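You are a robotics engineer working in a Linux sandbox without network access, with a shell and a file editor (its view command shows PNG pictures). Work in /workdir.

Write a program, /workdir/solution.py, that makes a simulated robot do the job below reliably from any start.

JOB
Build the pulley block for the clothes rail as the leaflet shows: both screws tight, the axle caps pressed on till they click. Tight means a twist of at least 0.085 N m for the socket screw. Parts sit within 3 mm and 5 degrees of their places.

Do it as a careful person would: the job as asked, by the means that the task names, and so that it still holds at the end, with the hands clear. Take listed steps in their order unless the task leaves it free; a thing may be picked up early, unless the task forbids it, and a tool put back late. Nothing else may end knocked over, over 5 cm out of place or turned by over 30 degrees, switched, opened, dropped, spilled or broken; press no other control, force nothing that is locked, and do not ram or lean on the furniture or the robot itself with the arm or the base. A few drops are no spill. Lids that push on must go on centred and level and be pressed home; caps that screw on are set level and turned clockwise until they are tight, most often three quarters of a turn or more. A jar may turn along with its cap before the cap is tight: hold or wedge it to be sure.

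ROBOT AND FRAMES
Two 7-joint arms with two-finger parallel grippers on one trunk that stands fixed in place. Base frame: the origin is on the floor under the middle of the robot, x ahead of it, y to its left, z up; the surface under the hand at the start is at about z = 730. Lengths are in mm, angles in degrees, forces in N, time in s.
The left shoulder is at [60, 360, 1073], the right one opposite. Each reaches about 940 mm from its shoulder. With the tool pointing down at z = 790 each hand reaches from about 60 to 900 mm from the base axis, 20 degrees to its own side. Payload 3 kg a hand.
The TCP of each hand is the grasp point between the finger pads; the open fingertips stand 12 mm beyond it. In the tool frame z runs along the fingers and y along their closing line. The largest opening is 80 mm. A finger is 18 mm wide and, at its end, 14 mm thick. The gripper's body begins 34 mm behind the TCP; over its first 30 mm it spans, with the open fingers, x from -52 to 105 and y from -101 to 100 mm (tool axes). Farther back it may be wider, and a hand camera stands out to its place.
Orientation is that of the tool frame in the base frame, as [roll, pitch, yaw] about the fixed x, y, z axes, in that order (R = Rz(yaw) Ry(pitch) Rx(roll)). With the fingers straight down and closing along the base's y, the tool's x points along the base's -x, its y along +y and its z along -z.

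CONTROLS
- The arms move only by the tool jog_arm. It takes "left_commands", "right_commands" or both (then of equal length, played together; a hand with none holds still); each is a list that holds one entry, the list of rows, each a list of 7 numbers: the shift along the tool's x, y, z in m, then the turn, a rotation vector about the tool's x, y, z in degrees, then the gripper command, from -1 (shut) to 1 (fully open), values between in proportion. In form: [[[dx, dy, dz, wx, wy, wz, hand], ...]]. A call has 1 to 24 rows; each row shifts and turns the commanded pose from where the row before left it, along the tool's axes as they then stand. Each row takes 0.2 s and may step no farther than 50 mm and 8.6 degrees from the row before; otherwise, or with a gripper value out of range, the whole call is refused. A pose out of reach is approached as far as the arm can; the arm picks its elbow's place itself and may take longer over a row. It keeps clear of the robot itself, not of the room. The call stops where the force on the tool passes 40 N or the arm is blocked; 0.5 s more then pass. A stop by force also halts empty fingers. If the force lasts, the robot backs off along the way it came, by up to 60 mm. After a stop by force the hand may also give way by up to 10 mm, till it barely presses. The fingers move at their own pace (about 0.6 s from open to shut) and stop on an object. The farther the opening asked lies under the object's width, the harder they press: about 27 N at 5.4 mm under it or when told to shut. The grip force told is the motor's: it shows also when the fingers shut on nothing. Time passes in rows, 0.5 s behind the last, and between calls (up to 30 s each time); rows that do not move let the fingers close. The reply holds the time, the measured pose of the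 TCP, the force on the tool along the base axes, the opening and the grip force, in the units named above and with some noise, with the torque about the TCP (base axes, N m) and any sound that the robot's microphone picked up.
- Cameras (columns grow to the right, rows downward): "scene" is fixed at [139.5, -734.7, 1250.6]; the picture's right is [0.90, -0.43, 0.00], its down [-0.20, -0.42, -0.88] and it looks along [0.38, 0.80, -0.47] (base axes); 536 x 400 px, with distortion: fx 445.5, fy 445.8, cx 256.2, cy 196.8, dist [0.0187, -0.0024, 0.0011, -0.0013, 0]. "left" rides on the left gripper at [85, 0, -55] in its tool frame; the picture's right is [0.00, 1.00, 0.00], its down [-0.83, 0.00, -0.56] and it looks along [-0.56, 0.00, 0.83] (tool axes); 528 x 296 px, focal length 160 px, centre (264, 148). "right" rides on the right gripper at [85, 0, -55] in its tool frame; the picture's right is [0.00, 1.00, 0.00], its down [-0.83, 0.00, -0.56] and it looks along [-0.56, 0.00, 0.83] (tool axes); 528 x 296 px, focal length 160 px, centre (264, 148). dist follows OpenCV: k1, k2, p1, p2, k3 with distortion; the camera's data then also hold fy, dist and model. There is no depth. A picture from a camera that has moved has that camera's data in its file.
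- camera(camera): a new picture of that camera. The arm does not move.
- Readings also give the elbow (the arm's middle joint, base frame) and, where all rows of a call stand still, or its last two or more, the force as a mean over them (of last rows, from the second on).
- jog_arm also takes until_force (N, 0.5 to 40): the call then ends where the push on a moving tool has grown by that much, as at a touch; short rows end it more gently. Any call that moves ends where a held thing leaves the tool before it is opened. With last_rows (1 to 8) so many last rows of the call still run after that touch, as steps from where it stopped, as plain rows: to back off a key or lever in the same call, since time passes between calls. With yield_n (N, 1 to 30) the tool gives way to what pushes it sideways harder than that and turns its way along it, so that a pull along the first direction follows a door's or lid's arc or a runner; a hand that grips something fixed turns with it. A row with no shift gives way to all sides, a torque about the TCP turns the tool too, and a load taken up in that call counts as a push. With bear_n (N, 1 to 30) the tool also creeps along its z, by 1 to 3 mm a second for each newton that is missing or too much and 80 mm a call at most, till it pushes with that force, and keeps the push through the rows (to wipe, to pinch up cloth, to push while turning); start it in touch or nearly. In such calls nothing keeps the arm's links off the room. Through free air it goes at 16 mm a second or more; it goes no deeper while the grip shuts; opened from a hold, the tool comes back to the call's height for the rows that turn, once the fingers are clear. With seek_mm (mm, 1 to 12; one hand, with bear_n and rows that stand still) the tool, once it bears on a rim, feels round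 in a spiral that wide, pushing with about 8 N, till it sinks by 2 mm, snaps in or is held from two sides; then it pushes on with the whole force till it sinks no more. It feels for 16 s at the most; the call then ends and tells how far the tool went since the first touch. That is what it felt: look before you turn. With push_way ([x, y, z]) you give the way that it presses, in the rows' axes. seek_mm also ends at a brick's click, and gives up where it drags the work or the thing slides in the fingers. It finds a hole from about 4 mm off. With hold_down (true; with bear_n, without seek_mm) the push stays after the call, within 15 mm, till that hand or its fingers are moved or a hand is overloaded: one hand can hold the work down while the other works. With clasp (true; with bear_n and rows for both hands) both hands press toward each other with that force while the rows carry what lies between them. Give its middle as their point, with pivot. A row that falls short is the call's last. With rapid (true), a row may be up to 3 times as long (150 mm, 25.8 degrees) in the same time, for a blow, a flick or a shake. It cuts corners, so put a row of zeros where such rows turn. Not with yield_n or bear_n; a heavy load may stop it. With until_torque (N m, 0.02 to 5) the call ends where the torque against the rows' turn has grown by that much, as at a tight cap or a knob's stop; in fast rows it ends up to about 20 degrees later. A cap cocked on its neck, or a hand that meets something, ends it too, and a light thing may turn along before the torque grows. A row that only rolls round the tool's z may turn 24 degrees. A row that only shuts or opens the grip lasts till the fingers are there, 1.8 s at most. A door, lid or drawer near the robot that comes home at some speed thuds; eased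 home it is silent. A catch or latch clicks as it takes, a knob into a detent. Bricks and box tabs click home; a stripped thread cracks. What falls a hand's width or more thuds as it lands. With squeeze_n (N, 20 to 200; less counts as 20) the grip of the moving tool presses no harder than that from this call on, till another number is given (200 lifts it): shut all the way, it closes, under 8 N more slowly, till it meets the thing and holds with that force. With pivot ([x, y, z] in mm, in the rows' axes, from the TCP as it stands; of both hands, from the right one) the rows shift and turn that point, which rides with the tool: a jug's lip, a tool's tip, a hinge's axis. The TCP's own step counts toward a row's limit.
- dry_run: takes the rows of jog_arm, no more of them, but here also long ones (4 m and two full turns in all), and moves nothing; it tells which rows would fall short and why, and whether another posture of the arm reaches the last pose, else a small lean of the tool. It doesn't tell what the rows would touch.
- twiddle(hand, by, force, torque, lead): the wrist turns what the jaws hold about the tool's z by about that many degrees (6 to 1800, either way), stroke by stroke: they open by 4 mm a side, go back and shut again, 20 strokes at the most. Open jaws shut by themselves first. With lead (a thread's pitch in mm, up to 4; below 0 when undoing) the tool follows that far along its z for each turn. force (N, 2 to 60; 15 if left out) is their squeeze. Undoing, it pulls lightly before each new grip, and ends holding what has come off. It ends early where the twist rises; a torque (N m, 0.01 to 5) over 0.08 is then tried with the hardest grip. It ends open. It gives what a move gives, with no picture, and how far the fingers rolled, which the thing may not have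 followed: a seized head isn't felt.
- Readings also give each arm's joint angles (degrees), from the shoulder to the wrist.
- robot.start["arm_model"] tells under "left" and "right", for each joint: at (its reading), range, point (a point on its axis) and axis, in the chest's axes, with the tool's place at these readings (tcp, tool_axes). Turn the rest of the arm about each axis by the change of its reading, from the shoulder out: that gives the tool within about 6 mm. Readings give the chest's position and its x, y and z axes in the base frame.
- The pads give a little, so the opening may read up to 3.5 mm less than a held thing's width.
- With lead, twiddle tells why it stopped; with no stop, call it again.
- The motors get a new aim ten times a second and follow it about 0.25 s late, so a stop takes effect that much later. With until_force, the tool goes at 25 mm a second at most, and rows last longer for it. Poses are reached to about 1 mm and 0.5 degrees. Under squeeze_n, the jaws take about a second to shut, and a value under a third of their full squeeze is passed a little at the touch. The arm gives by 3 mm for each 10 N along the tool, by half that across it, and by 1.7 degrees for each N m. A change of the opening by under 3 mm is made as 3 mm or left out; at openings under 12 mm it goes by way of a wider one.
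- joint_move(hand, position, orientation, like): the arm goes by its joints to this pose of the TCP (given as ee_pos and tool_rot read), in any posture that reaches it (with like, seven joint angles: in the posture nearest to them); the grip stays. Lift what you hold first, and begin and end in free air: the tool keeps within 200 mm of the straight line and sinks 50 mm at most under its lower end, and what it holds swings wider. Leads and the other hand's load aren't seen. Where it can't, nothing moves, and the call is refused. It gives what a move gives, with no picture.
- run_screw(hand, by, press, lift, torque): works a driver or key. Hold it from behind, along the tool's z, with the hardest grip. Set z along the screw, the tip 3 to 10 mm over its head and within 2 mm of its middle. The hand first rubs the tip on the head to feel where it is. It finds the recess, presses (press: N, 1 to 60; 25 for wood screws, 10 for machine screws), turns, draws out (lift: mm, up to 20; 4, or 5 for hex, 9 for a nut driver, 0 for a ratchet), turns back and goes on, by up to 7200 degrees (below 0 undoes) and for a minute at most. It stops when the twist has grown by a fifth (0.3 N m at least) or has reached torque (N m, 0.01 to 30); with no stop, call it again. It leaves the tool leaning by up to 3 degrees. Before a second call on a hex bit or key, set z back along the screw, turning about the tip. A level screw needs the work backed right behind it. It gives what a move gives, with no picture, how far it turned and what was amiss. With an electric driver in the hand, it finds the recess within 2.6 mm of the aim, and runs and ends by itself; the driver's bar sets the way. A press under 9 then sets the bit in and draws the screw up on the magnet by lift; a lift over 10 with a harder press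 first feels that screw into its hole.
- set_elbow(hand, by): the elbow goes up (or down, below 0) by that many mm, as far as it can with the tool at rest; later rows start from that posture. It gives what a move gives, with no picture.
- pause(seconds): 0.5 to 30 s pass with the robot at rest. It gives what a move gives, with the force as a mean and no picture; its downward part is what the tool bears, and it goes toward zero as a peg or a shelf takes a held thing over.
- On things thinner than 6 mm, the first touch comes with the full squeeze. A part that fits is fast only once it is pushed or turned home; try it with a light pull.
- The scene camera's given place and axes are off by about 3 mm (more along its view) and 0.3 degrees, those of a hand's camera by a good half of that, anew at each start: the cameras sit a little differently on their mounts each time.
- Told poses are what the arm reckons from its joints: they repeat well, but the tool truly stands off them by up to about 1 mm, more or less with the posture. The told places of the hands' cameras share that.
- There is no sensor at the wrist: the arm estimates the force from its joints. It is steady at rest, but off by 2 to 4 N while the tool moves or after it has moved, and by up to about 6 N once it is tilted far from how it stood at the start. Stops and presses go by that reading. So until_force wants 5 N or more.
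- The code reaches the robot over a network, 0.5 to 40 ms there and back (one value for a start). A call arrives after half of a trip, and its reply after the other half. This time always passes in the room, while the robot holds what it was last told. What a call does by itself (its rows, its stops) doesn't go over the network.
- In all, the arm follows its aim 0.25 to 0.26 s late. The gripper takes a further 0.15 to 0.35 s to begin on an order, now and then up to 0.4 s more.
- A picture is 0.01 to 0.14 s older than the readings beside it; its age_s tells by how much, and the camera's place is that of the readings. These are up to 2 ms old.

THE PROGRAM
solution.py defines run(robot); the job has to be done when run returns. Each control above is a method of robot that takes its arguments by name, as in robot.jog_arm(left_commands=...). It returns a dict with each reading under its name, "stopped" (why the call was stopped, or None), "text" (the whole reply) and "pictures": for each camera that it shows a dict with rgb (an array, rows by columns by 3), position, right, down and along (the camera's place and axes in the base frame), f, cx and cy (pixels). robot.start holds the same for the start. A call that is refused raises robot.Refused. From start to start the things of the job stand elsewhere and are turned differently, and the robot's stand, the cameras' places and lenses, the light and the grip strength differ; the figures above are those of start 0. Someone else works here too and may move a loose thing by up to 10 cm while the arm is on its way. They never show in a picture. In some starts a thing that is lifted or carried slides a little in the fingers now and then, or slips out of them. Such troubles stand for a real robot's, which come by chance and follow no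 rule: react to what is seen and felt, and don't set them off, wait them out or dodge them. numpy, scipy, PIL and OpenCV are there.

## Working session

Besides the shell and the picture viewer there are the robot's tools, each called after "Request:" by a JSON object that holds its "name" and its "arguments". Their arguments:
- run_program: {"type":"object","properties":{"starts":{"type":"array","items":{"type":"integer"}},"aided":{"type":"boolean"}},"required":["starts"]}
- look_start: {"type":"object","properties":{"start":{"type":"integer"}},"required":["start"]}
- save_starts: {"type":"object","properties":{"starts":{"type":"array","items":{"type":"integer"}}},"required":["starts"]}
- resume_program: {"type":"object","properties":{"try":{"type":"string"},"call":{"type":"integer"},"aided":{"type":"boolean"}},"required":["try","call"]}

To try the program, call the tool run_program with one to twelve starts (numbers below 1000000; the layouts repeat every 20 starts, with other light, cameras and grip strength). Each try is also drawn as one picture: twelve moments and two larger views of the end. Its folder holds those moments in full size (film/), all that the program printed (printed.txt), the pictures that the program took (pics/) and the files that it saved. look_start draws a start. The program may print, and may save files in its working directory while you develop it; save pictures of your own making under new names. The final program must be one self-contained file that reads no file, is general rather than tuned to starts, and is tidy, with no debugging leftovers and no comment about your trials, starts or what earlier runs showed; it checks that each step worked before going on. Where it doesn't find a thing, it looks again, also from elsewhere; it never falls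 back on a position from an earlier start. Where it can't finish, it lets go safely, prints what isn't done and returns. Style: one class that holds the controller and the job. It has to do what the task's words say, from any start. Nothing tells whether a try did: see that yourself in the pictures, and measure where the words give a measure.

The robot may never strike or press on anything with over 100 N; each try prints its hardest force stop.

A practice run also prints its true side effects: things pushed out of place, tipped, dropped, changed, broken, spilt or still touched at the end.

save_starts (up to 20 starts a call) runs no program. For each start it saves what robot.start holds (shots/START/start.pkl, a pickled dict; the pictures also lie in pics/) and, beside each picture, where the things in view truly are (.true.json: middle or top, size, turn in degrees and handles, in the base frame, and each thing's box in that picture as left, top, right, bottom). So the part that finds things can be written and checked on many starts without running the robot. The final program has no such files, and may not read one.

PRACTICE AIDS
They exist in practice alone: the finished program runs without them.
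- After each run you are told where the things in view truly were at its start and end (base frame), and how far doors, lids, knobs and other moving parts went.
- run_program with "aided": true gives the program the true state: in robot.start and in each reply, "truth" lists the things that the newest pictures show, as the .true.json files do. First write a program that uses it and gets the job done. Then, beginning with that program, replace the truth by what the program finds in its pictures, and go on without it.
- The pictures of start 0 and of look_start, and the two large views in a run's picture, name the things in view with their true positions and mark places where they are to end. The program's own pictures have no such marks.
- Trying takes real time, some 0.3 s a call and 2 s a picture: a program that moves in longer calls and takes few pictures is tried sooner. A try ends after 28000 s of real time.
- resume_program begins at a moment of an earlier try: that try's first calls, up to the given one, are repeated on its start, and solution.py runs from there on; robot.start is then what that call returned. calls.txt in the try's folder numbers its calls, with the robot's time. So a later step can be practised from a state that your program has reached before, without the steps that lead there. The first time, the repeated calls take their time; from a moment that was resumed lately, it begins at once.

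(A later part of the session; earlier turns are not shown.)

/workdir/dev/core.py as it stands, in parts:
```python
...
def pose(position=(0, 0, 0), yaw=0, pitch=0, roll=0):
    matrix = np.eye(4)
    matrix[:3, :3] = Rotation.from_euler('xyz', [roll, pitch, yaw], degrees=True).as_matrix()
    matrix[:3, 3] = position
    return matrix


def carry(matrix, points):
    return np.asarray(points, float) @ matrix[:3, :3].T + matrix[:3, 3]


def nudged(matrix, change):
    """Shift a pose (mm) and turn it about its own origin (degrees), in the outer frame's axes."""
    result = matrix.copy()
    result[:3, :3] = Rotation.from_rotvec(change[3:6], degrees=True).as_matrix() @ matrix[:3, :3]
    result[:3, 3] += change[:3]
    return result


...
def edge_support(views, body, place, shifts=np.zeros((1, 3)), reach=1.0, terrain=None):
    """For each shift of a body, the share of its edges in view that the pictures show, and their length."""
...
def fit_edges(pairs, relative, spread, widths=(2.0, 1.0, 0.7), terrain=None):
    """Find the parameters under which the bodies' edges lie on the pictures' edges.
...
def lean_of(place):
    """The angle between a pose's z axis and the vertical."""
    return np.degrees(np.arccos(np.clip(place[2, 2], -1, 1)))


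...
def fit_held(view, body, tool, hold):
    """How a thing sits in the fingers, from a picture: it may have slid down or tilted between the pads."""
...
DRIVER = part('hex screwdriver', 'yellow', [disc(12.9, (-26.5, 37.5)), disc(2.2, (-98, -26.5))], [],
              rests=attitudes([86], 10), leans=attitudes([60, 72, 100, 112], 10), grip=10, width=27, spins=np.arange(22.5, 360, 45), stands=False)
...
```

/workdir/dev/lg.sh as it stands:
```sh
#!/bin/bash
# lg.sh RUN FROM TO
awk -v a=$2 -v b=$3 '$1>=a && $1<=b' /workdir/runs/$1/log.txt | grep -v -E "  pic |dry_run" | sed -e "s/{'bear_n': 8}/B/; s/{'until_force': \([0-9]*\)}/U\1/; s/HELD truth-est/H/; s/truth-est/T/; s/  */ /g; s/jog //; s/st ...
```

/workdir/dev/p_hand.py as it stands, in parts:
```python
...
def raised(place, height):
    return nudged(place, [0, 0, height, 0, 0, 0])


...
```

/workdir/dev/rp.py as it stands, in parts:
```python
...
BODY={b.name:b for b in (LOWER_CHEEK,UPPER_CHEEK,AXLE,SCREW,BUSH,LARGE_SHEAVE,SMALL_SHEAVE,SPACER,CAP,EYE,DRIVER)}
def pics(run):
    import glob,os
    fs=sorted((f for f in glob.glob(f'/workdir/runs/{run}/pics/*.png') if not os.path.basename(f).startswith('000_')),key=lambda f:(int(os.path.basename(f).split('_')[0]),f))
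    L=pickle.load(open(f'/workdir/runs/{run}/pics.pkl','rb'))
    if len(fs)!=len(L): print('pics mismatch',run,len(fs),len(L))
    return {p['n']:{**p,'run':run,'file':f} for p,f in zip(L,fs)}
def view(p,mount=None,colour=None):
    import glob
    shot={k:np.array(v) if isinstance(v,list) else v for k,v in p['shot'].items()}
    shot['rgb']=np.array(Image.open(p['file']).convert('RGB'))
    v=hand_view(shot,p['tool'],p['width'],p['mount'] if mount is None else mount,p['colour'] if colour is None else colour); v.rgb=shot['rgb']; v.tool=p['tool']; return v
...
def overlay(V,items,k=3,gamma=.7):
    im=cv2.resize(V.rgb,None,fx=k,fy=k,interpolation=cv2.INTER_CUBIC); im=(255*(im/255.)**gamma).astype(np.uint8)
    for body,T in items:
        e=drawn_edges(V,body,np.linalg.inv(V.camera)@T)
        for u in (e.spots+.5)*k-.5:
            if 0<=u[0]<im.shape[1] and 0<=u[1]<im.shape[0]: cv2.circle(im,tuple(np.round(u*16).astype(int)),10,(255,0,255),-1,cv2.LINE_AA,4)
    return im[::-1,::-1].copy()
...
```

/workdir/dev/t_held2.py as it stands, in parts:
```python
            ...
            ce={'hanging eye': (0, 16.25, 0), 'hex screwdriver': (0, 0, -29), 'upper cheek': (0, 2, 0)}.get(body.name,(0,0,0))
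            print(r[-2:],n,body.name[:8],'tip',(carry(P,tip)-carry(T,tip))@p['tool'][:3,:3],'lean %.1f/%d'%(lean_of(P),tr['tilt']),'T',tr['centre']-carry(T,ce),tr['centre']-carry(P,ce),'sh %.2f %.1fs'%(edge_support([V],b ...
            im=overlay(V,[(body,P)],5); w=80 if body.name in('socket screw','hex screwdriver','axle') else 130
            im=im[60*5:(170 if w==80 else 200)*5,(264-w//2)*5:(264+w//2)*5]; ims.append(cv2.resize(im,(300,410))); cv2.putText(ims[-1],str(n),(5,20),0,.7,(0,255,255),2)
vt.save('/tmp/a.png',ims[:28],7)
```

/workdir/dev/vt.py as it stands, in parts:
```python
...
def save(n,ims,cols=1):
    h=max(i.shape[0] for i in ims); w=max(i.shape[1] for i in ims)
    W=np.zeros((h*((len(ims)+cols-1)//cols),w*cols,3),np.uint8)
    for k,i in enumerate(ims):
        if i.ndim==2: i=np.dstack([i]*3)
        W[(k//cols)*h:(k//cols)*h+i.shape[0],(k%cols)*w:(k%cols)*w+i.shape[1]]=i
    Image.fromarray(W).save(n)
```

Request:
{"name": "run_program", "arguments": {"starts": [100,104,109,112,117], "aided": true}}

```text
start 100: the program ran to its end; ended at 556 s after 431 calls; force stops 0; side effects: none; picture: runs/017_start100/film.png
truly, at the start (base frame, mm): upper cheek middle [573.0, 1.0, 758.0], turned -90.0 degrees; axle middle [395.0, 165.0, 769.0], turned -90.0 degrees; flanged bush middle [277.0, 128.0, 751.0], turned 54.0 degrees; large sheave middle [606.0, 285.0, 749.0], turned -171.0 degrees; axle middle [450.0, 165.0, 769.0], turned -90.0 degrees; flanged bush middle [376.0, -12.0, 751.0], turned 100.0 degrees; small sheave middle [585.0, 192.0, 749.0], turned 137.0 degrees; hanging eye middle [471.0, 339.0, 741.0], turned -49.0 degrees; spacer middle [364.0, -314.0, 741.0], turned 142.0 degrees; axle cap middle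 [306.0, -115.0, 748.0], turned -177.0 degrees; socket screw middle [445.0, -165.0, 769.0], turned -90.0 degrees; axle cap middle [483.0, -209.0, 748.0], turned 33.0 degrees; socket screw middle [495.0, -165.0, 769.0], turned -90.0 degrees; hex screwdriver middle [540.0, -255.0, 815.0], turned -90.0 degrees; pulley leaflet middle [768.0, -39.0, 863.0], turned -86.0 degrees; lower cheek middle [475.0, 1.0, 748.0], turned -90.0 degrees
truly, at the end (base frame, mm): upper cheek middle [476.0, 2.0, 778.0], turned -90.0 degrees; axle middle [476.0, -26.0, 769.0], turned -88.0 degrees; large sheave middle [475.0, 24.0, 763.0], turned 130.0 degrees; axle middle [476.0, 24.0, 769.0], turned -90.0 degrees; hanging eye middle [476.0, 85.0, 761.0], turned -90.0 degrees; spacer middle [476.0, -66.0, 761.0], turned 141.0 degrees; axle cap middle [306.0, -115.0, 748.0], turned -177.0 degrees; socket screw middle [445.0, -165.0, 769.0], turned -90.0 degrees; axle cap middle [483.0, -209.0, 748.0], turned 33.0 degrees; socket screw middle [496.0, -193.0, 758.0], turned -115.0 degrees; hex screwdriver middle [540.0, -255.0, 815.0], turned -90.0 degrees
Trying to insert a screw: the socket screw does not go into its seat
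Trying to insert a screw: the socket screw does not go into its seat
Trying to insert a screw: the hand finds no room at the socket screw
Trying to insert a screw: the hand finds no room at the socket screw
Not done: insert a screw; run a screw in; insert a screw; run a screw in; tighten a screw; tighten a screw; put the screwdriver back; set an axle cap on; press an axle cap home; set an axle cap on; press an axle cap home

start 104: the program ran to its end; ended at 593 s after 451 calls; force stops 0; side effects: none; picture: runs/017_start104/film.png
truly, at the start (base frame, mm): upper cheek middle [673.0, -99.0, 758.0], turned -90.0 degrees; axle middle [495.0, 65.0, 769.0], turned -90.0 degrees; flanged bush middle [424.0, 128.0, 751.0], turned 23.0 degrees; large sheave middle [598.0, 224.0, 737.0], turned -99.0 degrees; axle middle [550.0, 65.0, 769.0], turned -90.0 degrees; flanged bush middle [372.0, -65.0, 751.0], turned 38.0 degrees; small sheave middle [660.0, 33.0, 749.0], turned -130.0 degrees; hanging eye middle [452.0, -94.0, 753.0], turned 34.0 degrees; spacer middle [539.0, 213.0, 740.0], turned 0.0 degrees; axle cap middle [426.0, -318.0, 748.0], turned -143.0 degrees; socket screw middle [545.0, -265.0, 769.0], turned -90.0 degrees; axle cap middle [431.0, -236.0, 748.0], turned 12.0 degrees; socket screw middle [595.0, -265.0, 769.0], turned -90.0 degrees; hex screwdriver middle [640.0, -355.0, 815.0], turned -90.0 degrees; lower cheek middle [575.0, -99.0, 748.0], turned -90.0 degrees; pulley board middle [545.0, -100.0, 760.0], turned -90.0 degrees
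truly, at the end (base frame, mm): upper cheek middle [575.0, -101.0, 778.0], turned -89.0 degrees; large sheave middle [575.0, -77.0, 763.0], turned -85.0 degrees; small sheave middle [575.0, -127.0, 763.0], turned -128.0 degrees; hanging eye middle [576.0, -15.0, 761.0], turned -91.0 degrees; axle cap middle [426.0, -318.0, 748.0], turned -143.0 degrees; socket screw middle [545.0, -265.0, 769.0], turned -90.0 degrees; axle cap middle [431.0, -236.0, 748.0], turned 12.0 degrees; socket screw middle [457.0, -146.0, 746.0], turned 59.0 degrees; hex screwdriver middle [640.0, -355.0, 815.0], turned -90.0 degrees
Trying to insert a screw: the socket screw does not go into its seat
Trying to insert a screw: the socket screw does not go into its seat
Trying to insert a screw: the socket screw does not go into its seat
Trying to insert a screw: the hand finds no room at the socket screw
Not done: insert a screw; run a screw in; insert a screw; run a screw in; tighten a screw; tighten a screw; put the screwdriver back; set an axle cap on; press an axle cap home; set an axle cap on; press an axle cap home

start 109: the program ran to its end; ended at 911 s after 634 calls; force stops 0; side effects: none; picture: runs/017_start109/film.png
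truly, at the start (base frame, mm): upper cheek middle [673.0, -99.0, 758.0], turned -90.0 degrees; axle middle [495.0, 65.0, 769.0], turned -90.0 degrees; flanged bush middle [405.0, 24.0, 751.0], turned -113.0 degrees; large sheave middle [637.0, 220.0, 737.0], turned -78.0 degrees; axle middle [550.0, 65.0, 769.0], turned -90.0 degrees; flanged bush middle [485.0, 24.0, 751.0], turned -46.0 degrees; small sheave middle [667.0, 145.0, 749.0], turned -3.0 degrees; hanging eye middle [484.0, -274.0, 753.0], turned 38.0 degrees; spacer middle [412.0, -311.0, 753.0], turned 46.0 degrees; axle cap middle [451.0, -426.0, 736.0], turned 18.0 degrees; socket screw middle [545.0, -265.0, 769.0], turned -90.0 degrees; axle cap middle [380.0, -142.0, 748.0], turned -10.0 degrees; socket screw middle [595.0, -265.0, 769.0], turned -90.0 degrees; hex screwdriver middle [640.0, -355.0, 815.0], turned -90.0 degrees; lower cheek middle [575.0, -99.0, 748.0], turned -90.0 degrees; pulley board middle [545.0, -100.0, 760.0], turned -90.0 degrees
truly, at the end (base frame, mm): upper cheek middle [575.0, -98.0, 778.0], turned -90.0 degrees; axle middle [575.0, -125.0, 769.0], turned -91.0 degrees; flanged bush middle [574.0, -125.0, 763.0], turned -112.0 degrees; large sheave middle [575.0, -75.0, 763.0], turned -79.0 degrees; axle middle [575.0, -75.0, 769.0], turned -96.0 degrees; flanged bush middle [575.0, -75.0, 763.0], turned -48.0 degrees; small sheave middle [575.0, -125.0, 763.0], turned -4.0 degrees; hanging eye middle [575.0, -13.0, 761.0], turned -90.0 degrees; spacer middle [574.0, -165.0, 761.0], turned 62.0 degrees; axle cap middle [451.0, -426.0, 736.0], turned 18.0 degrees; socket screw middle [575.0, -165.0, 767.0], turned 95.0 degrees; axle cap middle [380.0, -142.0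, 748.0], turned -10.0 degrees; socket screw middle [574.0, -29.0, 767.0], turned 112.0 degrees
Trying to fit the hanging eye: the hanging eye does not go into its seat
Trying to tighten a screw: the driver missed the socket
Trying to tighten a screw: the screw is not tight yet
Trying to tighten a screw: the screw is not tight yet
Trying to tighten a screw: the screw is not tight yet
Trying to put down what the hand holds: the hex screwdriver does not go into its seat
Trying to put down what the hand holds: the hex screwdriver does not go into its seat
Trying to put down what the hand holds: the hex screwdriver does not go into its seat
Not done: tighten a screw; tighten a screw; put the screwdriver back; set an axle cap on; press an axle cap home; set an axle cap on; press an axle cap home

start 112: the program ran to its end; ended at 535 s after 334 calls; force stops 0; side effects: none; picture: runs/017_start112/film.png
truly, at the start (base frame, mm): upper cheek middle [623.0, -49.0, 758.0], turned -90.0 degrees; axle middle [445.0, 115.0, 769.0], turned -90.0 degrees; large sheave middle [618.0, 82.0, 749.0], turned 177.0 degrees; axle middle [500.0, 115.0, 769.0], turned -90.0 degrees; flanged bush middle [368.0, -16.0, 751.0], turned -177.0 degrees; small sheave middle [607.0, 283.0, 737.0], turned -176.0 degrees; hanging eye middle [396.0, -173.0, 753.0], turned 113.0 degrees; spacer middle [322.0, -126.0, 753.0], turned -73.0 degrees; axle cap middle [355.0, -312.0, 748.0], turned 87.0 degrees; socket screw middle [495.0, -215.0, 769.0], turned -90.0 degrees; axle cap middle [370.0, -233.0, 748.0], turned 170.0 degrees; socket screw middle [545.0, -215.0, 769.0], turned -90.0 degrees; hex screwdriver middle [590.0, -305.0, 815.0], turned -90.0 degrees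; lower cheek middle [525.0, -49.0, 748.0], turned -90.0 degrees; pulley board middle [495.0, -50.0, 760.0], turned -90.0 degrees; pulley leaflet middle [833.0, 36.0, 863.0], turned -82.0 degrees
truly, at the end (base frame, mm): upper cheek middle [525.0, -48.0, 778.0], turned -91.0 degrees; axle middle [525.0, -76.0, 769.0], turned -95.0 degrees; large sheave middle [526.0, -25.0, 763.0], turned 174.0 degrees; axle middle [526.0, -26.0, 769.0], turned -93.0 degrees; small sheave middle [525.0, -75.0, 763.0], turned -178.0 degrees; hanging eye middle [526.0, 36.0, 761.0], turned -91.0 degrees; spacer middle [524.0, -116.0, 761.0], turned -72.0 degrees; axle cap middle [355.0, -312.0, 748.0], turned 87.0 degrees; socket screw middle [524.0, -116.0, 772.0], turned -89.0 degrees; axle cap middle [370.0, -233.0, 748.0], turned 169.0 degrees; socket screw middle [526.0, 20.0, 767.0], turned 96.0 degrees; hex screwdriver middle [590.0, -305.0, 815.0], turned -90.0 degrees
Trying to insert a screw: the socket screw is not in its seat
Trying to insert a screw: the hand finds no room at the socket screw
Trying to insert a screw: the hand finds no room at the socket screw
Trying to insert a screw: the hand finds no room at the socket screw
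Not done: insert a screw; run a screw in; tighten a screw; tighten a screw; put the screwdriver back; set an axle cap on; press an axle cap home; set an axle cap on; press an axle cap home

start 117: the program ran to its end; ended at 500 s after 361 calls; force stops 0; side effects: none; picture: runs/017_start117/film.png
truly, at the start (base frame, mm): upper cheek middle [573.0, -49.0, 758.0], turned -90.0 degrees; axle middle [395.0, 115.0, 769.0], turned -90.0 degrees; flanged bush middle [338.0, 37.0, 751.0], turned 24.0 degrees; large sheave middle [578.0, 256.0, 745.0], turned 159.0 degrees; axle middle [450.0, 115.0, 769.0], turned -90.0 degrees; flanged bush middle [473.0, 263.0, 739.0], turned -143.0 degrees; small sheave middle [580.0, -212.0, 749.0], turned 102.0 degrees; hanging eye middle [278.0, -14.0, 753.0], turned -92.0 degrees; spacer middle [425.0, -169.0, 753.0], turned 39.0 degrees; axle cap middle [333.0, -43.0, 748.0], turned -73.0 degrees; socket screw middle [445.0, -215.0, 769.0], turned -90.0 degrees; axle cap middle [336.0, -224.0, 748.0], turned -44.0 degrees; socket screw middle [495.0, -215.0, 769.0], turned -90.0 degrees; hex screwdriver middle [540.0, -305.0, 815.0], turned -90.0 degrees; lower cheek middle [475.0, -49.0, 748.0], turned -90.0 degrees; pulley leaflet middle [772.0, -135.0, 863.0], turned -98.0 degrees
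truly, at the end (base frame, mm): upper cheek middle [475.0, -50.0, 778.0], turned -90.0 degrees; axle middle [475.0, -76.0, 769.0], turned -85.0 degrees; large sheave middle [475.0, -26.0, 763.0], turned 48.0 degrees; axle middle [475.0, -26.0, 769.0], turned -88.0 degrees; hanging eye middle [474.0, 35.0, 761.0], turned -90.0 degrees; axle cap middle [333.0, -43.0, 748.0], turned -73.0 degrees; socket screw middle [445.0, -215.0, 769.0], turned -90.0 degrees; axle cap middle [336.0, -224.0, 748.0], turned -44.0 degrees; socket screw middle [493.0, -240.0, 759.0], turned -64.0 degrees; hex screwdriver middle [540.0, -305.0, 815.0], turned -90.0 degrees
Trying to fit the hanging eye: the hanging eye is not in its seat
Trying to insert a screw: the socket screw does not go into its seat
Trying to insert a screw: the hand finds no room at the socket screw
Trying to insert a screw: the hand finds no room at the socket screw
Trying to insert a screw: the hand finds no room at the socket screw
Not done: insert a screw; run a screw in; insert a screw; run a screw in; tighten a screw; tighten a screw; put the screwdriver back; set an axle cap on; press an axle cap home; set an axle cap on; press an axle cap home
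```

```bash
cd /workdir/dev; grep -n "FIT right socket" ../runs/017_start100/log.txt | head; N=$(grep "FIT right socket" ../runs/017_start100/log.txt | head -1 | awk '{print $1}'); ./lg.sh 017_start100 $N $((N+75)) 150
```

```text
379: 224  316.6 FIT right socket screw (0, 71, 772.5)
470: 294  382.2 FIT right socket screw (0, 71, 772.5)
544: 353  434.4 FIT right socket screw (0, 71, 772.5)
 224 316.6 confirm 1 upper cheek [474.5 2. 778.5] moved [0.3 0.2 0.5] share 0.52 merit 5.1 T [1.5 -0. -0.5] tilt 0 yaw -90
 224 316.6 FIT right socket screw (0, 71, 772.5)
 224 316.6 FIND right socket screw
 225 318.7 r 7 [498.7 -129.7 821.8] [84. -0. -0.] F [-1.6, 0.4, -2.9] w 61.5 
 227 319.5 r 1 [498.5 -130. 845.8] [83.9 -0. -0. ] F [-0.7, -0.8, -1.9] w 61.5 
 228 322.4 r 12 [462.8 -151.8 822.6] [159.3 0.1 0.1] F [1.3, -0.1, -2.1] w 61.5 
 229 322.4 confirm 2 socket screw [494. -164.6 768.9] moved [0. -0.4 -0.1] share 0.53 merit 3.7 T [1. -0.4 0.1] tilt 0 yaw -90
 229 322.4 TAKE right socket screw 
 231 326.0 r 13 [493.8 -164.6 814.1] [75. 0.1 -0.1] F [-0.4, -0.8, -0.1] w 23.5 
 232 326.0 confirm 1 socket screw [494.2 -164.7 768.8] moved [0.2 -0.1 -0.1] share 0.54 merit 2.7 T [0.8 -0.3 0.2] tilt 0 yaw -90
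 232 326.0 confirm 3 socket screw [494.1 -164.6 768.8] moved [0.1 -0. -0.1] share 0.55 merit 4.8 T [0.9 -0.4 0.2] tilt 0 yaw -90
 233 327.6 r 5 U7 [493.4 -164.7 795.1] [75.1 0.1 -0.1] F [-1.7, -2.1, 1.2] w 23.5 
 234 328.9 r 2 [493.4 -164.8 795.1] [75.1 0.1 0.4] F [-1.7, -1.2, 0.2] w 8.7 
 234 328.9 ways 760 ('cost 1', ([74.9, -0. , 0. ]), ([74.9, -0. , 0. ]), 'lean 0')
 234 328.9 INSERT right 
 234 328.9 SIGHT right 
 235 329.9 r 1 [492.7 -164.7 823.3] [75.1 0.1 0.4] F [-0.6, 0.4, -1.5] w 8.7 H [1.4 0.3 -0.1] tilt 2 yaw -89 
 236 332.8 r 12 [475. 69.7 843.7] [74.9 0.1 -0. ] F [1.1, -1.0, -1.9] w 8.7 H [0.9 -0. -0.5] tilt 3 yaw -89 
 237 332.8 sight socket screw tip [-2.9 -0.1 -0.1] lean 3.5 share 0.40 T [2.4 0.1 -0.4] tilt 3 yaw -89
 237 332.8 host [0.2 0.4 0.2]
 238 333.6 r 1 [475.5 70.4 844.4] [74.8 -0.9 -3.4] F [-0.1, -1.7, -1.0] w 8.7 H [2.3 0.4 -0. ] tilt 6 yaw -90 
 239 335.3 r 16 U6 [475.4 71. 833. ] [74.7 -0.9 -3.3] F [-0.4, 1.7, 0.3] w 8.7 H [2.4 -0.3 0.4] tilt 6 yaw -90 STOP
 240 336.0 r 1 [474.8 71.1 835.6] [74.8 -0.9 -3.3] F [-1.0, 0.2, -3.4] w 8.7 H [2. -0.4 -0.2] tilt 6 yaw -89 
 241 336.7 r 1 [473.6 71.3 835.6] [75.3 -0.9 -3.3] F [-0.7, 1.1, -2.4] w 8.7 H [2.2 0.4 -0.2] tilt 6 yaw -89 
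 242 337.8 r 13 U6 [474.2 71.3 833. ] [75.3 -0.9 -3.3] F [-0.4, 0.5, -0.1] w 8.7 H [2.6 -0.6 0.4] tilt 6 yaw -89 STOP
 243 338.6 r 1 [472.9 71.4 835.3] [75.3 -0.9 -3.3] F [0.9, 0.2, -1.8] w 8.7 H [1.9 0.3 0.1] tilt 6 yaw -89 
 244 339.3 r 1 [474. 70.3 835.3] [75.3 -0.4 -3.3] F [0.5, -0.5, -0.9] w 8.7 H [1.9 -0.3 0.1] tilt 6 yaw -89 
 245 340.5 r 13 U6 [474.1 70.4 832.6] [75.3 -0.4 -3.3] F [-0.3, 0.4, -0.1] w 8.7 H [1.8 -0.4 0.8] tilt 5 yaw -88 STOP
 246 341.2 r 1 [474.3 70.3 835.1] [75.3 -0.4 -3.3] F [-0.3, 0.4, -2.1] w 8.7 H [1.6 -0.3 0.3] tilt 5 yaw -88 
 247 342.0 r 1 [474.5 72. 835. ] [75.3 -0.9 -3.8] F [-0.5, 0.8, -3.1] w 8.7 H [2.1 -0.2 0.4] tilt 6 yaw -88 
 248 343.0 r 13 U6 [474.8 72.2 832.7] [75.3 -0.9 -3.8] F [0.3, -0.5, -2.0] w 8.7 H [0.8 -0.4 0.7] tilt 5 yaw -88 STOP
 249 343.8 r 1 [474.7 71.9 834.8] [75.3 -0.9 -3.8] F [0.5, 0.0, -1.3] w 8.7 H [0.9 -0.1 0.6] tilt 5 yaw -88 
 249 343.8 SIGHT right 
 250 344.5 r 1 [474.4 71.7 842.5] [75.3 -0.9 -3.8] F [-1.1, 0.3, -1.0] w 8.7 H [1.2 -0.9 0.1] tilt 5 yaw -88 
 251 345.8 r 4 [474.5 70.9 842.1] [74.8 -0.9 -3.3] F [-1.1, 0.9, -1.5] w 8.7 H [1.3 -0.2 0.5] tilt 4 yaw -88 
 252 345.8 sight socket screw tip [-2.7 0.8 0.1] lean 2.4 share 0.49 T [3.1 -0.8 0.5] tilt 4 yaw -88
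 252 345.8 host [-0.3 0.5 0.3]
 253 346.6 r 1 [473.3 70.6 843.3] [75.4 -1. -5.7] F [-0.5, -0.9, -2.0] w 8.7 H [3.3 -1.2 0.3] tilt 6 yaw -88 
 254 348.2 r 16 U6 [473.1 70.6 832.5] [75.3 -0.9 -5.6] F [0.1, -0.2, -0.3] w 8.7 H [3.5 -1.2 0.1] tilt 6 yaw -88 STOP
 255 348.9 r 1 [472.9 70.7 834.6] [75.3 -1. -5.6] F [-0.8, -0.8, -0.5] w 8.7 H [3.7 -1.4 0. ] tilt 6 yaw -88 
 256 349.7 r 1 [476.2 70.2 834.5] [74.9 -0.5 -5.6] F [-2.3, -0.1, -0.7] w 8.7 H [2.5 -1.6 0.1] tilt 6 yaw -88 
 257 350.7 r 13 U6 [476.7 69.4 832.5] [75. -0.6 -5.6] F [-0.8, 0.7, -0.5] w 8.7 H [3. -0.9 0.1] tilt 6 yaw -88 STOP
 258 351.4 r 1 [476.2 69.6 835.1] [75. -0.7 -5.6] F [-0.8, 1.5, -2.4] w 8.5 H [2.4 -1.1 -0.5] tilt 6 yaw -88 
 259 352.2 r 1 [474.3 72.9 835. ] [75. -0.6 -5.6] F [0.5, -0.4, -2.1] w 8.5 H [3.4 -1.4 -0.4] tilt 6 yaw -88 
 260 353.3 r 13 U6 [474.6 72.5 832.4] [75. -0.6 -5.5] F [-0.1, 1.4, -0.2] w 8.5 H [3.1 -2. 0.2] tilt 6 yaw -88 STOP
 261 354.0 r 1 [474.2 72.3 834.7] [75. -0.6 -5.6] F [-0.2, 1.7, -1.9] w 8.5 H [2.5 -1.8 -0.1] tilt 6 yaw -88 
 262 354.7 r 1 [473.3 69.3 835.2] [75.5 -1.2 -6.1] F [-0.6, 0.2, -1.1] w 8.5 H [3.1 -1. 0.4] tilt 7 yaw -88 
 263 355.8 r 13 U6 [473.5 69.6 832.4] [75.5 -1.2 -6. ] F [0.2, -0.4, 1.1] w 8.5 H [2.9 -1.3 0.2] tilt 7 yaw -88 STOP
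 264 356.5 r 1 [473.4 69.6 835.1] [75.5 -1.2 -6. ] F [-0.6, -0.4, -0.2] w 8.5 H [3. -1.3 -0.5] tilt 7 yaw -88 
 264 356.5 SIGHT right 
 265 357.2 r 1 [473.4 69.6 842.1] [75.5 -1.1 -6. ] F [-2.0, 1.0, -0.8] w 8.5 H [3. -1.3 0.3] tilt 7 yaw -88 
 266 358.6 r 4 [475.2 70. 842.5] [74.9 -0.6 -5.5] F [-1.3, -0.5, 0.4] w 8.5 H [2.5 -1.5 -0.1] tilt 7 yaw -88 
 267 358.6 sight socket screw tip [-0.6 -0.4 0. ] lean 1.1 share 0.51 T [2.9 -1.4 -0.1] tilt 7 yaw -88
 267 358.6 host [0. 0.8 0.3]
 268 359.4 r 1 [476.9 71.4 842.8] [75. -1.6 -6. ] F [-1.9, -0.4, -1.0] w 8.5 H [2.9 -1.2 -0.4] tilt 6 yaw -88 
 269 361.1 r 16 U6 [476.9 71.1 832.4] [75.4 -1.6 -5.9] F [0.6, 0.2, 0.2] w 8.5 H [2.9 -1.9 -0. ] tilt 7 yaw -88 STOP
 270 361.8 r 1 [477.1 70.9 834.9] [75.4 -1.6 -6. ] F [1.0, -0.3, -1.2] w 8.5 H [2.7 -1.7 -0.5] tilt 7 yaw -88 
 271 362.5 r 1 [473.6 71.8 835. ] [75.4 -1.6 -6. ] F [1.6, -1.9, -2.0] w 8.5 H [3.2 -1.6 -0.6] tilt 7 yaw -88 
 272 363.6 r 14 U6 [473.3 71.9 832.5] [75.4 -1.6 -5.9] F [-0.8, -0.2, -1.4] w 8.5 H [3.5 -1.7 -0.1] tilt 7 yaw -88 STOP
 273 364.3 r 1 [473.6 71.6 834.8] [75.4 -1.6 -6. ] F [-1.3, -0.2, -2.3] w 8.5 H [3.2 -2.4 -0.4] tilt 7 yaw -88 
 274 365.0 r 1 [476.6 68.3 834.6] [74.9 -1.6 -6. ] F [-1.8, 2.0, -0.1] w 8.5 H [3.2 -2.1 -0.2] tilt 7 yaw -88 
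 275 366.1 r 13 U6 [476.3 68.4 832.3] [74.9 -1.6 -5.9] F [-0.7, -0.1, -0.3] w 8.5 H [3.5 -2.2 0.1] tilt 7 yaw -88 STOP
 276 366.8 r 1 [476.6 68.5 834.5] [74.9 -1.6 -6. ] F [-1.1, 0.8, -1.1] w 8.5 H [3.2 -2.3 -0.1] tilt 7 yaw -88 
 277 367.5 r 1 [475.8 73.2 834.3] [75.4 -1.6 -6. ] F [0.1, -0.1, -0.4] w 8.5 H [3. -2. 0.1] tilt 7 yaw -87 
 278 368.6 r 13 U6 [475.7 73.4 832.1] [75.4 -1.6 -5.9] F [-1.7, 0.9, 1.6] w 8.5 H [3.1 -2.2 0.3] tilt 8 yaw -87 STOP
 279 369.3 r 1 [475.8 73.2 834.5] [75.4 -1.6 -6. ] F [-2.0, 0.0, -0.1] w 8.5 H [3. -2. -0.1] tilt 8 yaw -87 
 279 369.3 SIGHT right 
 280 370.1 r 1 [476.1 72.8 842.6] [75.4 -1.6 -6. ] F [-0.8, -0.1, -2.1] w 8.5 H [2.7 -2.6 -0.5] tilt 8 yaw -87 
 281 371.4 r 4 [475.6 70.1 842.6] [74.9 -1.7 -6. ] F [-1.1, 1.7, -0.8] w 8.5 H [3.2 -1.9 -0.5] tilt 8 yaw -88 
 282 371.4 sight socket screw tip [-0.2 -0.4 -0.9] lean 0.8 share 0.50 T [3.3 -1.8 0.4] tilt 8 yaw -88
 282 371.4 host [-0.2 0.3 0.3]
 283 372.2 r 1 [472.7 69.1 842.4] [75.4 -2.7 -5.9] F [-1.2, -0.1, -0.6] w 8.5 H [3.2 -2.3 0.6] tilt 7 yaw -87 
 284 373.8 r 16 U6 [472.6 69.1 832.6] [75.4 -2.6 -5.9] F [-1.1, 0.5, -1.4] w 8.5 H [3.3 -2.2 0.4] tilt 7 yaw -87 STOP
 285 374.6 r 1 [472.9 68.8 834.8] [75.4 -2.6 -5.9] F [-1.0, -1.1, -1.7] w 8.5 H [3. -1.9 0.2] tilt 7 yaw -87 
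 286 375.3 r 1 [477.6 69.7 835. ] [75.4 -2.6 -5.9] F [-2.2, 0.0, -2.2] w 8.5 H [3.3 -2.8 1. ] tilt 7 yaw -87 
 287 376.4 r 13 U6 [477.7 69.5 832.7] [75.4 -2.6 -5.9] F [-0.7, 0.0, 0.3] w 8.5 H [3.2 -2.6 0.3] tilt 7 yaw -87 STOP
 288 377.1 r 1 [477.9 69.5 834.7] [75.4 -2.6 -5.9] F [-1.4, 0.0, -1.4] w 8.5 H [3. -2.6 0.3] tilt 7 yaw -87 
 289 377.8 r 1 [473.7 72.1 834.8] [75.4 -2.6 -5.9] F [-2.1, 0.4, -1.8] w 8.5 H [3.2 -2.2 0.2] tilt 7 yaw -87 
 290 378.9 r 13 U6 [473.8 72.7 832.2] [75.4 -2.6 -5.9] F [0.7, 0.6, -0.6] w 8.5 H [3.1 -2.8 0.8] tilt 8 yaw -87 STOP
 291 379.6 r 1 [473.7 71.7 834.7] [75.4 -2.6 -5.9] F [0.0, 0.4, -0.9] w 8.5 H [3.2 -2.8 0.3] tilt 8 yaw -87 
 292 380.4 r 1 [474.7 67.3 834.8] [75.4 -2.1 -5.9] F [0.0, 0.4, -1.1] w 8.5 H [3.3 -2.2 0.2] tilt 8 yaw -87 
 293 381.5 r 13 U6 [474.7 67.8 832.4] [75.4 -2.2 -5.9] F [-0.4, -0.2, -1.0] w 8.5 H [3.2 -2.7 0.6] tilt 8 yaw -87 STOP
 294 382.2 r 1 [474.8 67.5 834.6] [75.4 -2.1 -5.9] F [-0.2, -0.4, -2.2] w 8.5 H [3.2 -2.4 0.4] tilt 8 yaw -87 
 294 382.2 SNAG RuntimeError('the socket screw does not go into its seat')
 294 382.2 FIT right socket screw (0, 71, 772.5)
 294 382.2 INSERT right 
 294 382.2 SIGHT right 
 295 382.9 r 1 [474.9 66.9 842.9] [75.3 -2.1 -5.9] F [-2.0, -0.1, -2.7] w 8.5 H [3. -2.8 0.1] tilt 8 yaw -87 
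 296 385.9 r 12 [494.7 -165.9 823.3] [75. -2.3 -5.9] F [-2.0, -1.3, -1.7] w 8.5 H [3.2 -3.1 0.7] tilt 8 yaw -87 
 297 385.9 sight socket screw tip [0. 0.2 0.1] lean 0.4 share 0.47 T [3.3 -3.4 0.6] tilt 8 yaw -87
 297 385.9 host [0. 0. 0.]
 298 387.4 r 11 U6 [495. -166.2 814.4] [75. -2.7 -5.9] F [-1.5, -0.2, -0.4] w 8.7 H [2.9 -3.2 0.5] tilt 8 yaw -87 STOP
 299 388.1 r 1 [494.9 -166. 816.2] [75.1 -2.7 -5.9] F [-1.2, -0.4, -2.2] w 8.7 H [3.1 -3.4 0.7] tilt 8 yaw -87 
```

```bash
cd /workdir/dev; cat > t_held3.py <<'E'
from rp import *
import sys, vt
ims=[]
for r in sys.argv[3:]:
    k=0
    for n,p in pics(r).items():
        if p['held'] and p['held'][0] in sys.argv[1].split(',') and k<int(sys.argv[2]):
            k+=1; V=view(p); body=BODY[p['held'][0]]; T=p['tool']@p['held'][1]
            H=fit_held(V,body,p['tool'],p['held'][1]); P=p['tool']@H
            tr=min((t for t in p['truth'] if t['name']==body.name),key=lambda t:np.linalg.norm(t['centre']-P[:3,3]))
            R=p['tool'][:3,:3]
            ce={'hanging eye': (0, 16.25, 0), 'hex screwdriver': (0, 0, -29), 'upper cheek': (0, 2, 0)}.get(body.name,(0,0,0))
            print(r[-3:],n,'lean %.1f/%d'%(lean_of(P),tr['tilt']),'T(tool)',(tr['centre']-carry(T,ce))@R,(tr['centre']-carry(P,ce))@R,'sh %.2f'%(edge_support([V],body,P)[0][0]))
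            for items in [],[(body,P)]:
                im=overlay(V,items,7); y=(70,140) if body is not DRIVER else (110,200)
                im=im[y[0]*7:y[1]*7,(264-16)*7:(264+16)*7]; ims.append(im.copy()); cv2.putText(ims[-1],r[-3:]+' '+str(n),(5,20),0,.7,(0,255,255),2)
vt.save('/tmp/a.png',ims[:24],8)
E
python3 t_held3.py "socket screw" 2 017_start100 017_start104 017_start117 017_start112 017_start109
```

```text
100 237 lean 3.5/3 T(tool) [-0.2 -0.9  0.5] [-0.7 -2.3  0.4] sh 0.40
100 252 lean 2.4/4 T(tool) [-0.2 -1.4 -0.4] [-0.1 -3.2 -0.3] sh 0.49
104 236 lean 1.2/2 T(tool) [-0.1  0.9 -0.2] [ 0.   2.3 -0.3] sh 0.49
104 251 lean 1.5/5 T(tool) [ 1.   1.9 -0.1] [0.6 2.2 0. ] sh 0.51
117 258 lean 2.6/1 T(tool) [ 0.6 -0.2 -0.1] [ 0.4  0.6 -0.1] sh 0.54
117 273 lean 1.8/5 T(tool) [1.4 1.1 0.2] [0.8 0.8 0.2] sh 0.55
112 224 lean 2.4/1 T(tool) [ 0.1  0.3 -0.4] [-0.1  1.5 -0.6] sh 0.46
112 267 lean 1.2/2 T(tool) [ 0.5  1.2 -0.7] [ 0.2  2.2 -0.8] sh 0.53
109 262 lean 0.9/2 T(tool) [ 0.3 -0.8  0.6] [ 0.  -1.2  0.6] sh 0.58
109 302 lean 2.3/1 T(tool) [-0.3 -0.4 -0.3] [ 0.1  0.9 -0.2] sh 0.60
```

View /tmp/a.png

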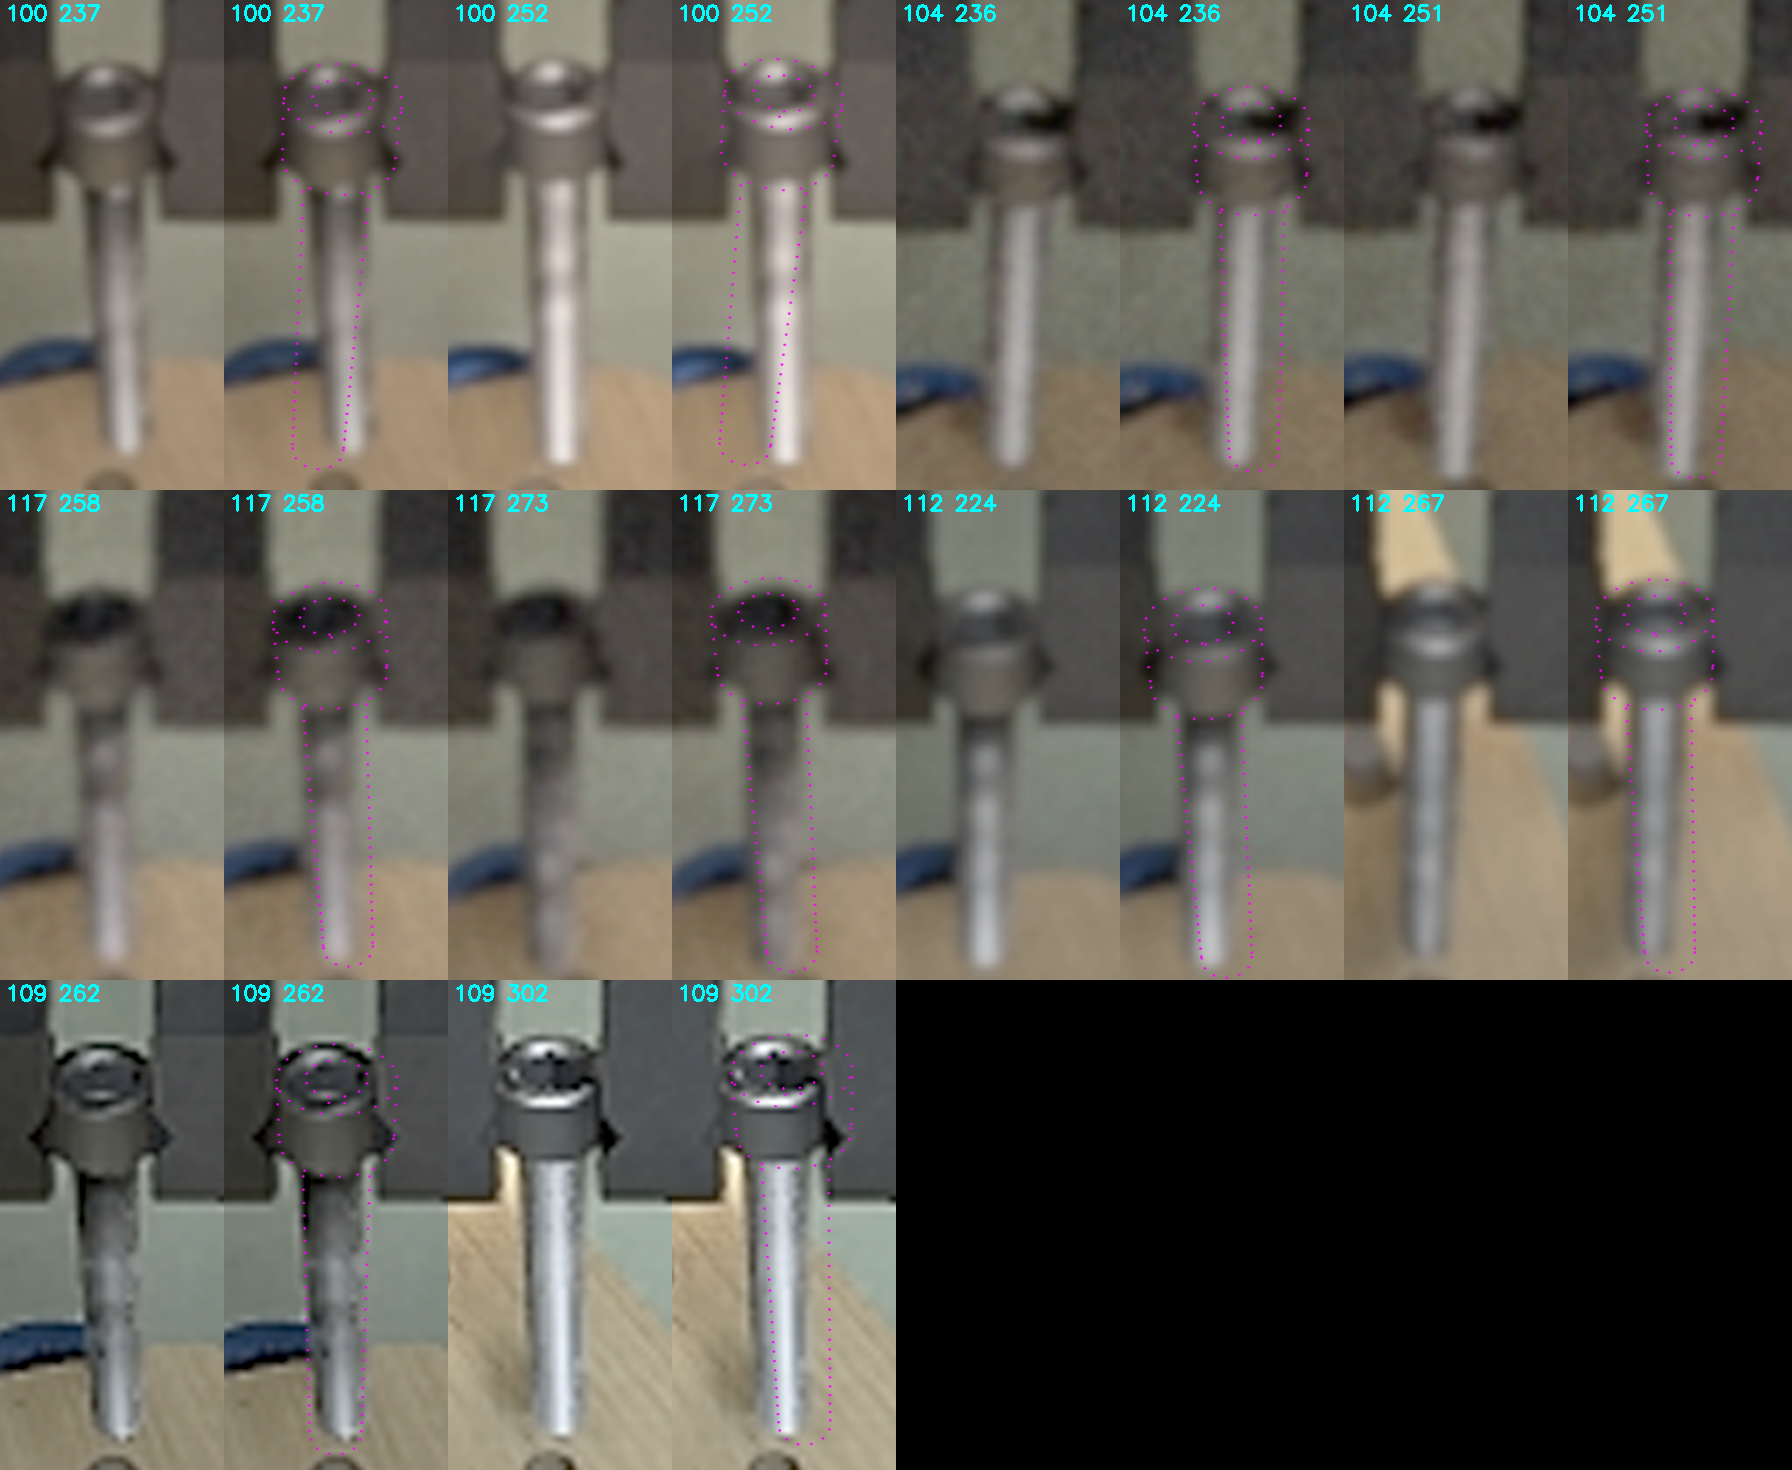

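```bash
cd /workdir/dev; cat > t_held4.py <<'E'
from rp import *
import sys, vt
def hues(view):
    image = 100 * ((view.image + 15) / (view.image.mean(2, keepdims=True) + 15)) ** 2
    return Record(**{**vars(view), 'image': image, 'colours': None})
def fit2(view, body, tool, hold):
    pads, slides = tool @ pose((0, 0, 5)), np.arange(-3, 12.5, 0.5)
    shares = edge_support([view], body, tool @ hold, np.outer(slides, [0, 0, -1]))[0]
    slide = slides[np.argmax(shares + 0.05 * (slides == 0))]
    guess = np.linalg.inv(pads) @ raised(tool @ hold, -slide)
    H=hues(view)
    change = fit_edges([(H, body)], lambda change: [np.linalg.inv(view.camera) @ pads @ nudged(np.eye(4), change) @ guess],
                       [0.5, 0.5, 0.3, 3,3, 0], (3, 2, 1.4, 1))
    return np.linalg.inv(tool) @ pads @ nudged(np.eye(4), change) @ guess, slide, change
ims=[]
for r in sys.argv[3:]:
    k=0
    for n,p in pics(r).items():
        if p['held'] and p['held'][0] in sys.argv[1].split(',') and k<int(sys.argv[2]):
            k+=1; V=view(p); body=BODY[p['held'][0]]
            if k==1 or r[-3:] in('112','109'): H0=p['held'][1]
            T=p['tool']@H0
            H,sl,ch=fit2(V,body,p['tool'],H0); P=p['tool']@H
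            tr=min((t for t in p['truth'] if t['name']==body.name),key=lambda t:np.linalg.norm(t['centre']-P[:3,3]))
            R=p['tool'][:3,:3]
            print(r[-3:],n,sl,ch,'lean %.1f/%d'%(lean_of(P),tr['tilt']),'T(tool)',(tr['centre']-T[:3,3])@R,(tr['centre']-P[:3,3])@R)
            for U,items in (hues(V),[]),(V,[(body,P)]):
                if not items: U.rgb=np.clip((U.image-100)*2+110,0,255).astype(np.uint8)
                im=overlay(U,items,6); y=(70,140) if body is not DRIVER else (110,200)
                im=im[y[0]*6:y[1]*6,(264-14)*6:(264+14)*6]; ims.append(im.copy()); cv2.putText(ims[-1],r[-3:]+' '+str(n),(5,20),0,.7,(0,255,255),2)
vt.save('/tmp/a.png',ims[:36],12)
E
python3 t_held4.py "socket screw" 4 017_start100 017_start104 017_start117 017_start112 017_start109
```

```text
100 237 0.0 [-0.  -0.  -0.   0.7 -1.1  0. ] lean 1.3/3 T(tool) [-0.2 -0.9  0.5] [ 0.2 -0.6  0.5]
100 252 -1.0 [ 0.   0.1  0.  -1.1  0.4  0. ] lean 2.3/4 T(tool) [ 0.3  0.  -1.1] [ 0.2 -0.4 -0.1]
100 267 -1.0 [ 0.   0.1  0.  -1.4  0.6  0. ] lean 4.1/7 T(tool) [ 1.2  0.5 -0.7] [ 0.9 -0.   0.3]
100 282 0.0 [ 0.   0.1  0.  -1.3  0.4  0. ] lean 4.9/8 T(tool) [ 1.6  0.1 -0.5] [ 1.4 -0.5 -0.5]
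104 236 0.0 [-0.   0.  -0.  -0.8 -0.8  0. ] lean 1.3/2 T(tool) [-0.1  0.9 -0.2] [ 0.2  0.6 -0.2]
104 251 0.0 [ 0.   0.   0.  -0.9  0.6  0. ] lean 2.1/5 T(tool) [ 0.8  0.5 -0.1] [ 0.6  0.1 -0.1]
104 300 0.0 [-0.   0.  -0.  -0.7  0.3  0. ] lean 0.5/7 T(tool) [ 1.8  1.  -0.2] [ 1.7  0.7 -0.2]
104 315 0.0 [-0.   0.  -0.  -0.5  0.2  0. ] lean 1.7/7 T(tool) [ 2.5  1.  -0.6] [ 2.5  0.8 -0.6]
117 258 0.0 [-0.   0.   0.   0.2 -0.8  0. ] lean 0.8/1 T(tool) [ 0.6 -0.2 -0.1] [ 0.9 -0.1 -0.1]
117 273 0.0 [ 0.   0.   0.  -0.3  0.2  0. ] lean 2.8/5 T(tool) [ 1.6  0.4 -0.6] [ 1.5  0.2 -0.6]
117 288 0.0 [-0.   0.1 -0.  -1.7  0.2  0. ] lean 5.0/11 T(tool) [ 4.7  0.4 -1.1] [ 4.6 -0.4 -1.1]
117 303 0.0 [ 0.   0.1  0.  -1.9  0.4  0. ] lean 3.2/18 T(tool) [ 6.6  0.4 -2.7] [ 6.4 -0.4 -2.7]
112 224 0.0 [-0.  0.  0. -0. -1.  0.] lean 1.0/1 T(tool) [ 0.1  0.3 -0.4] [ 0.5  0.3 -0.4]
112 267 0.0 [-0.   0.1  0.  -0.6 -1.2  0. ] lean 1.7/2 T(tool) [ 0.5  1.2 -0.7] [ 1.   0.9 -0.7]
109 262 0.0 [-0.1  0.  -0.   0.2 -1.6  0. ] lean 1.8/2 T(tool) [ 0.3 -0.8  0.6] [ 1.  -0.7  0.6]
109 302 0.0 [-0.1  0.1 -0.  -0.8 -1.7  0. ] lean 1.8/1 T(tool) [-0.3 -0.4 -0.3] [ 0.4 -0.7 -0.3]
109 317 0.0 [ 0.   0.3  0.  -4.2  0.2  0. ] lean 3.8/4 T(tool) [0.9 1.7 0.5] [ 0.8 -0.1  0.4]
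109 332 0.0 [-0.   0.2  0.  -2.9 -0.1  0. ] lean 2.8/5 T(tool) [ 1.7  1.  -0. ] [ 1.7 -0.3 -0. ]
```

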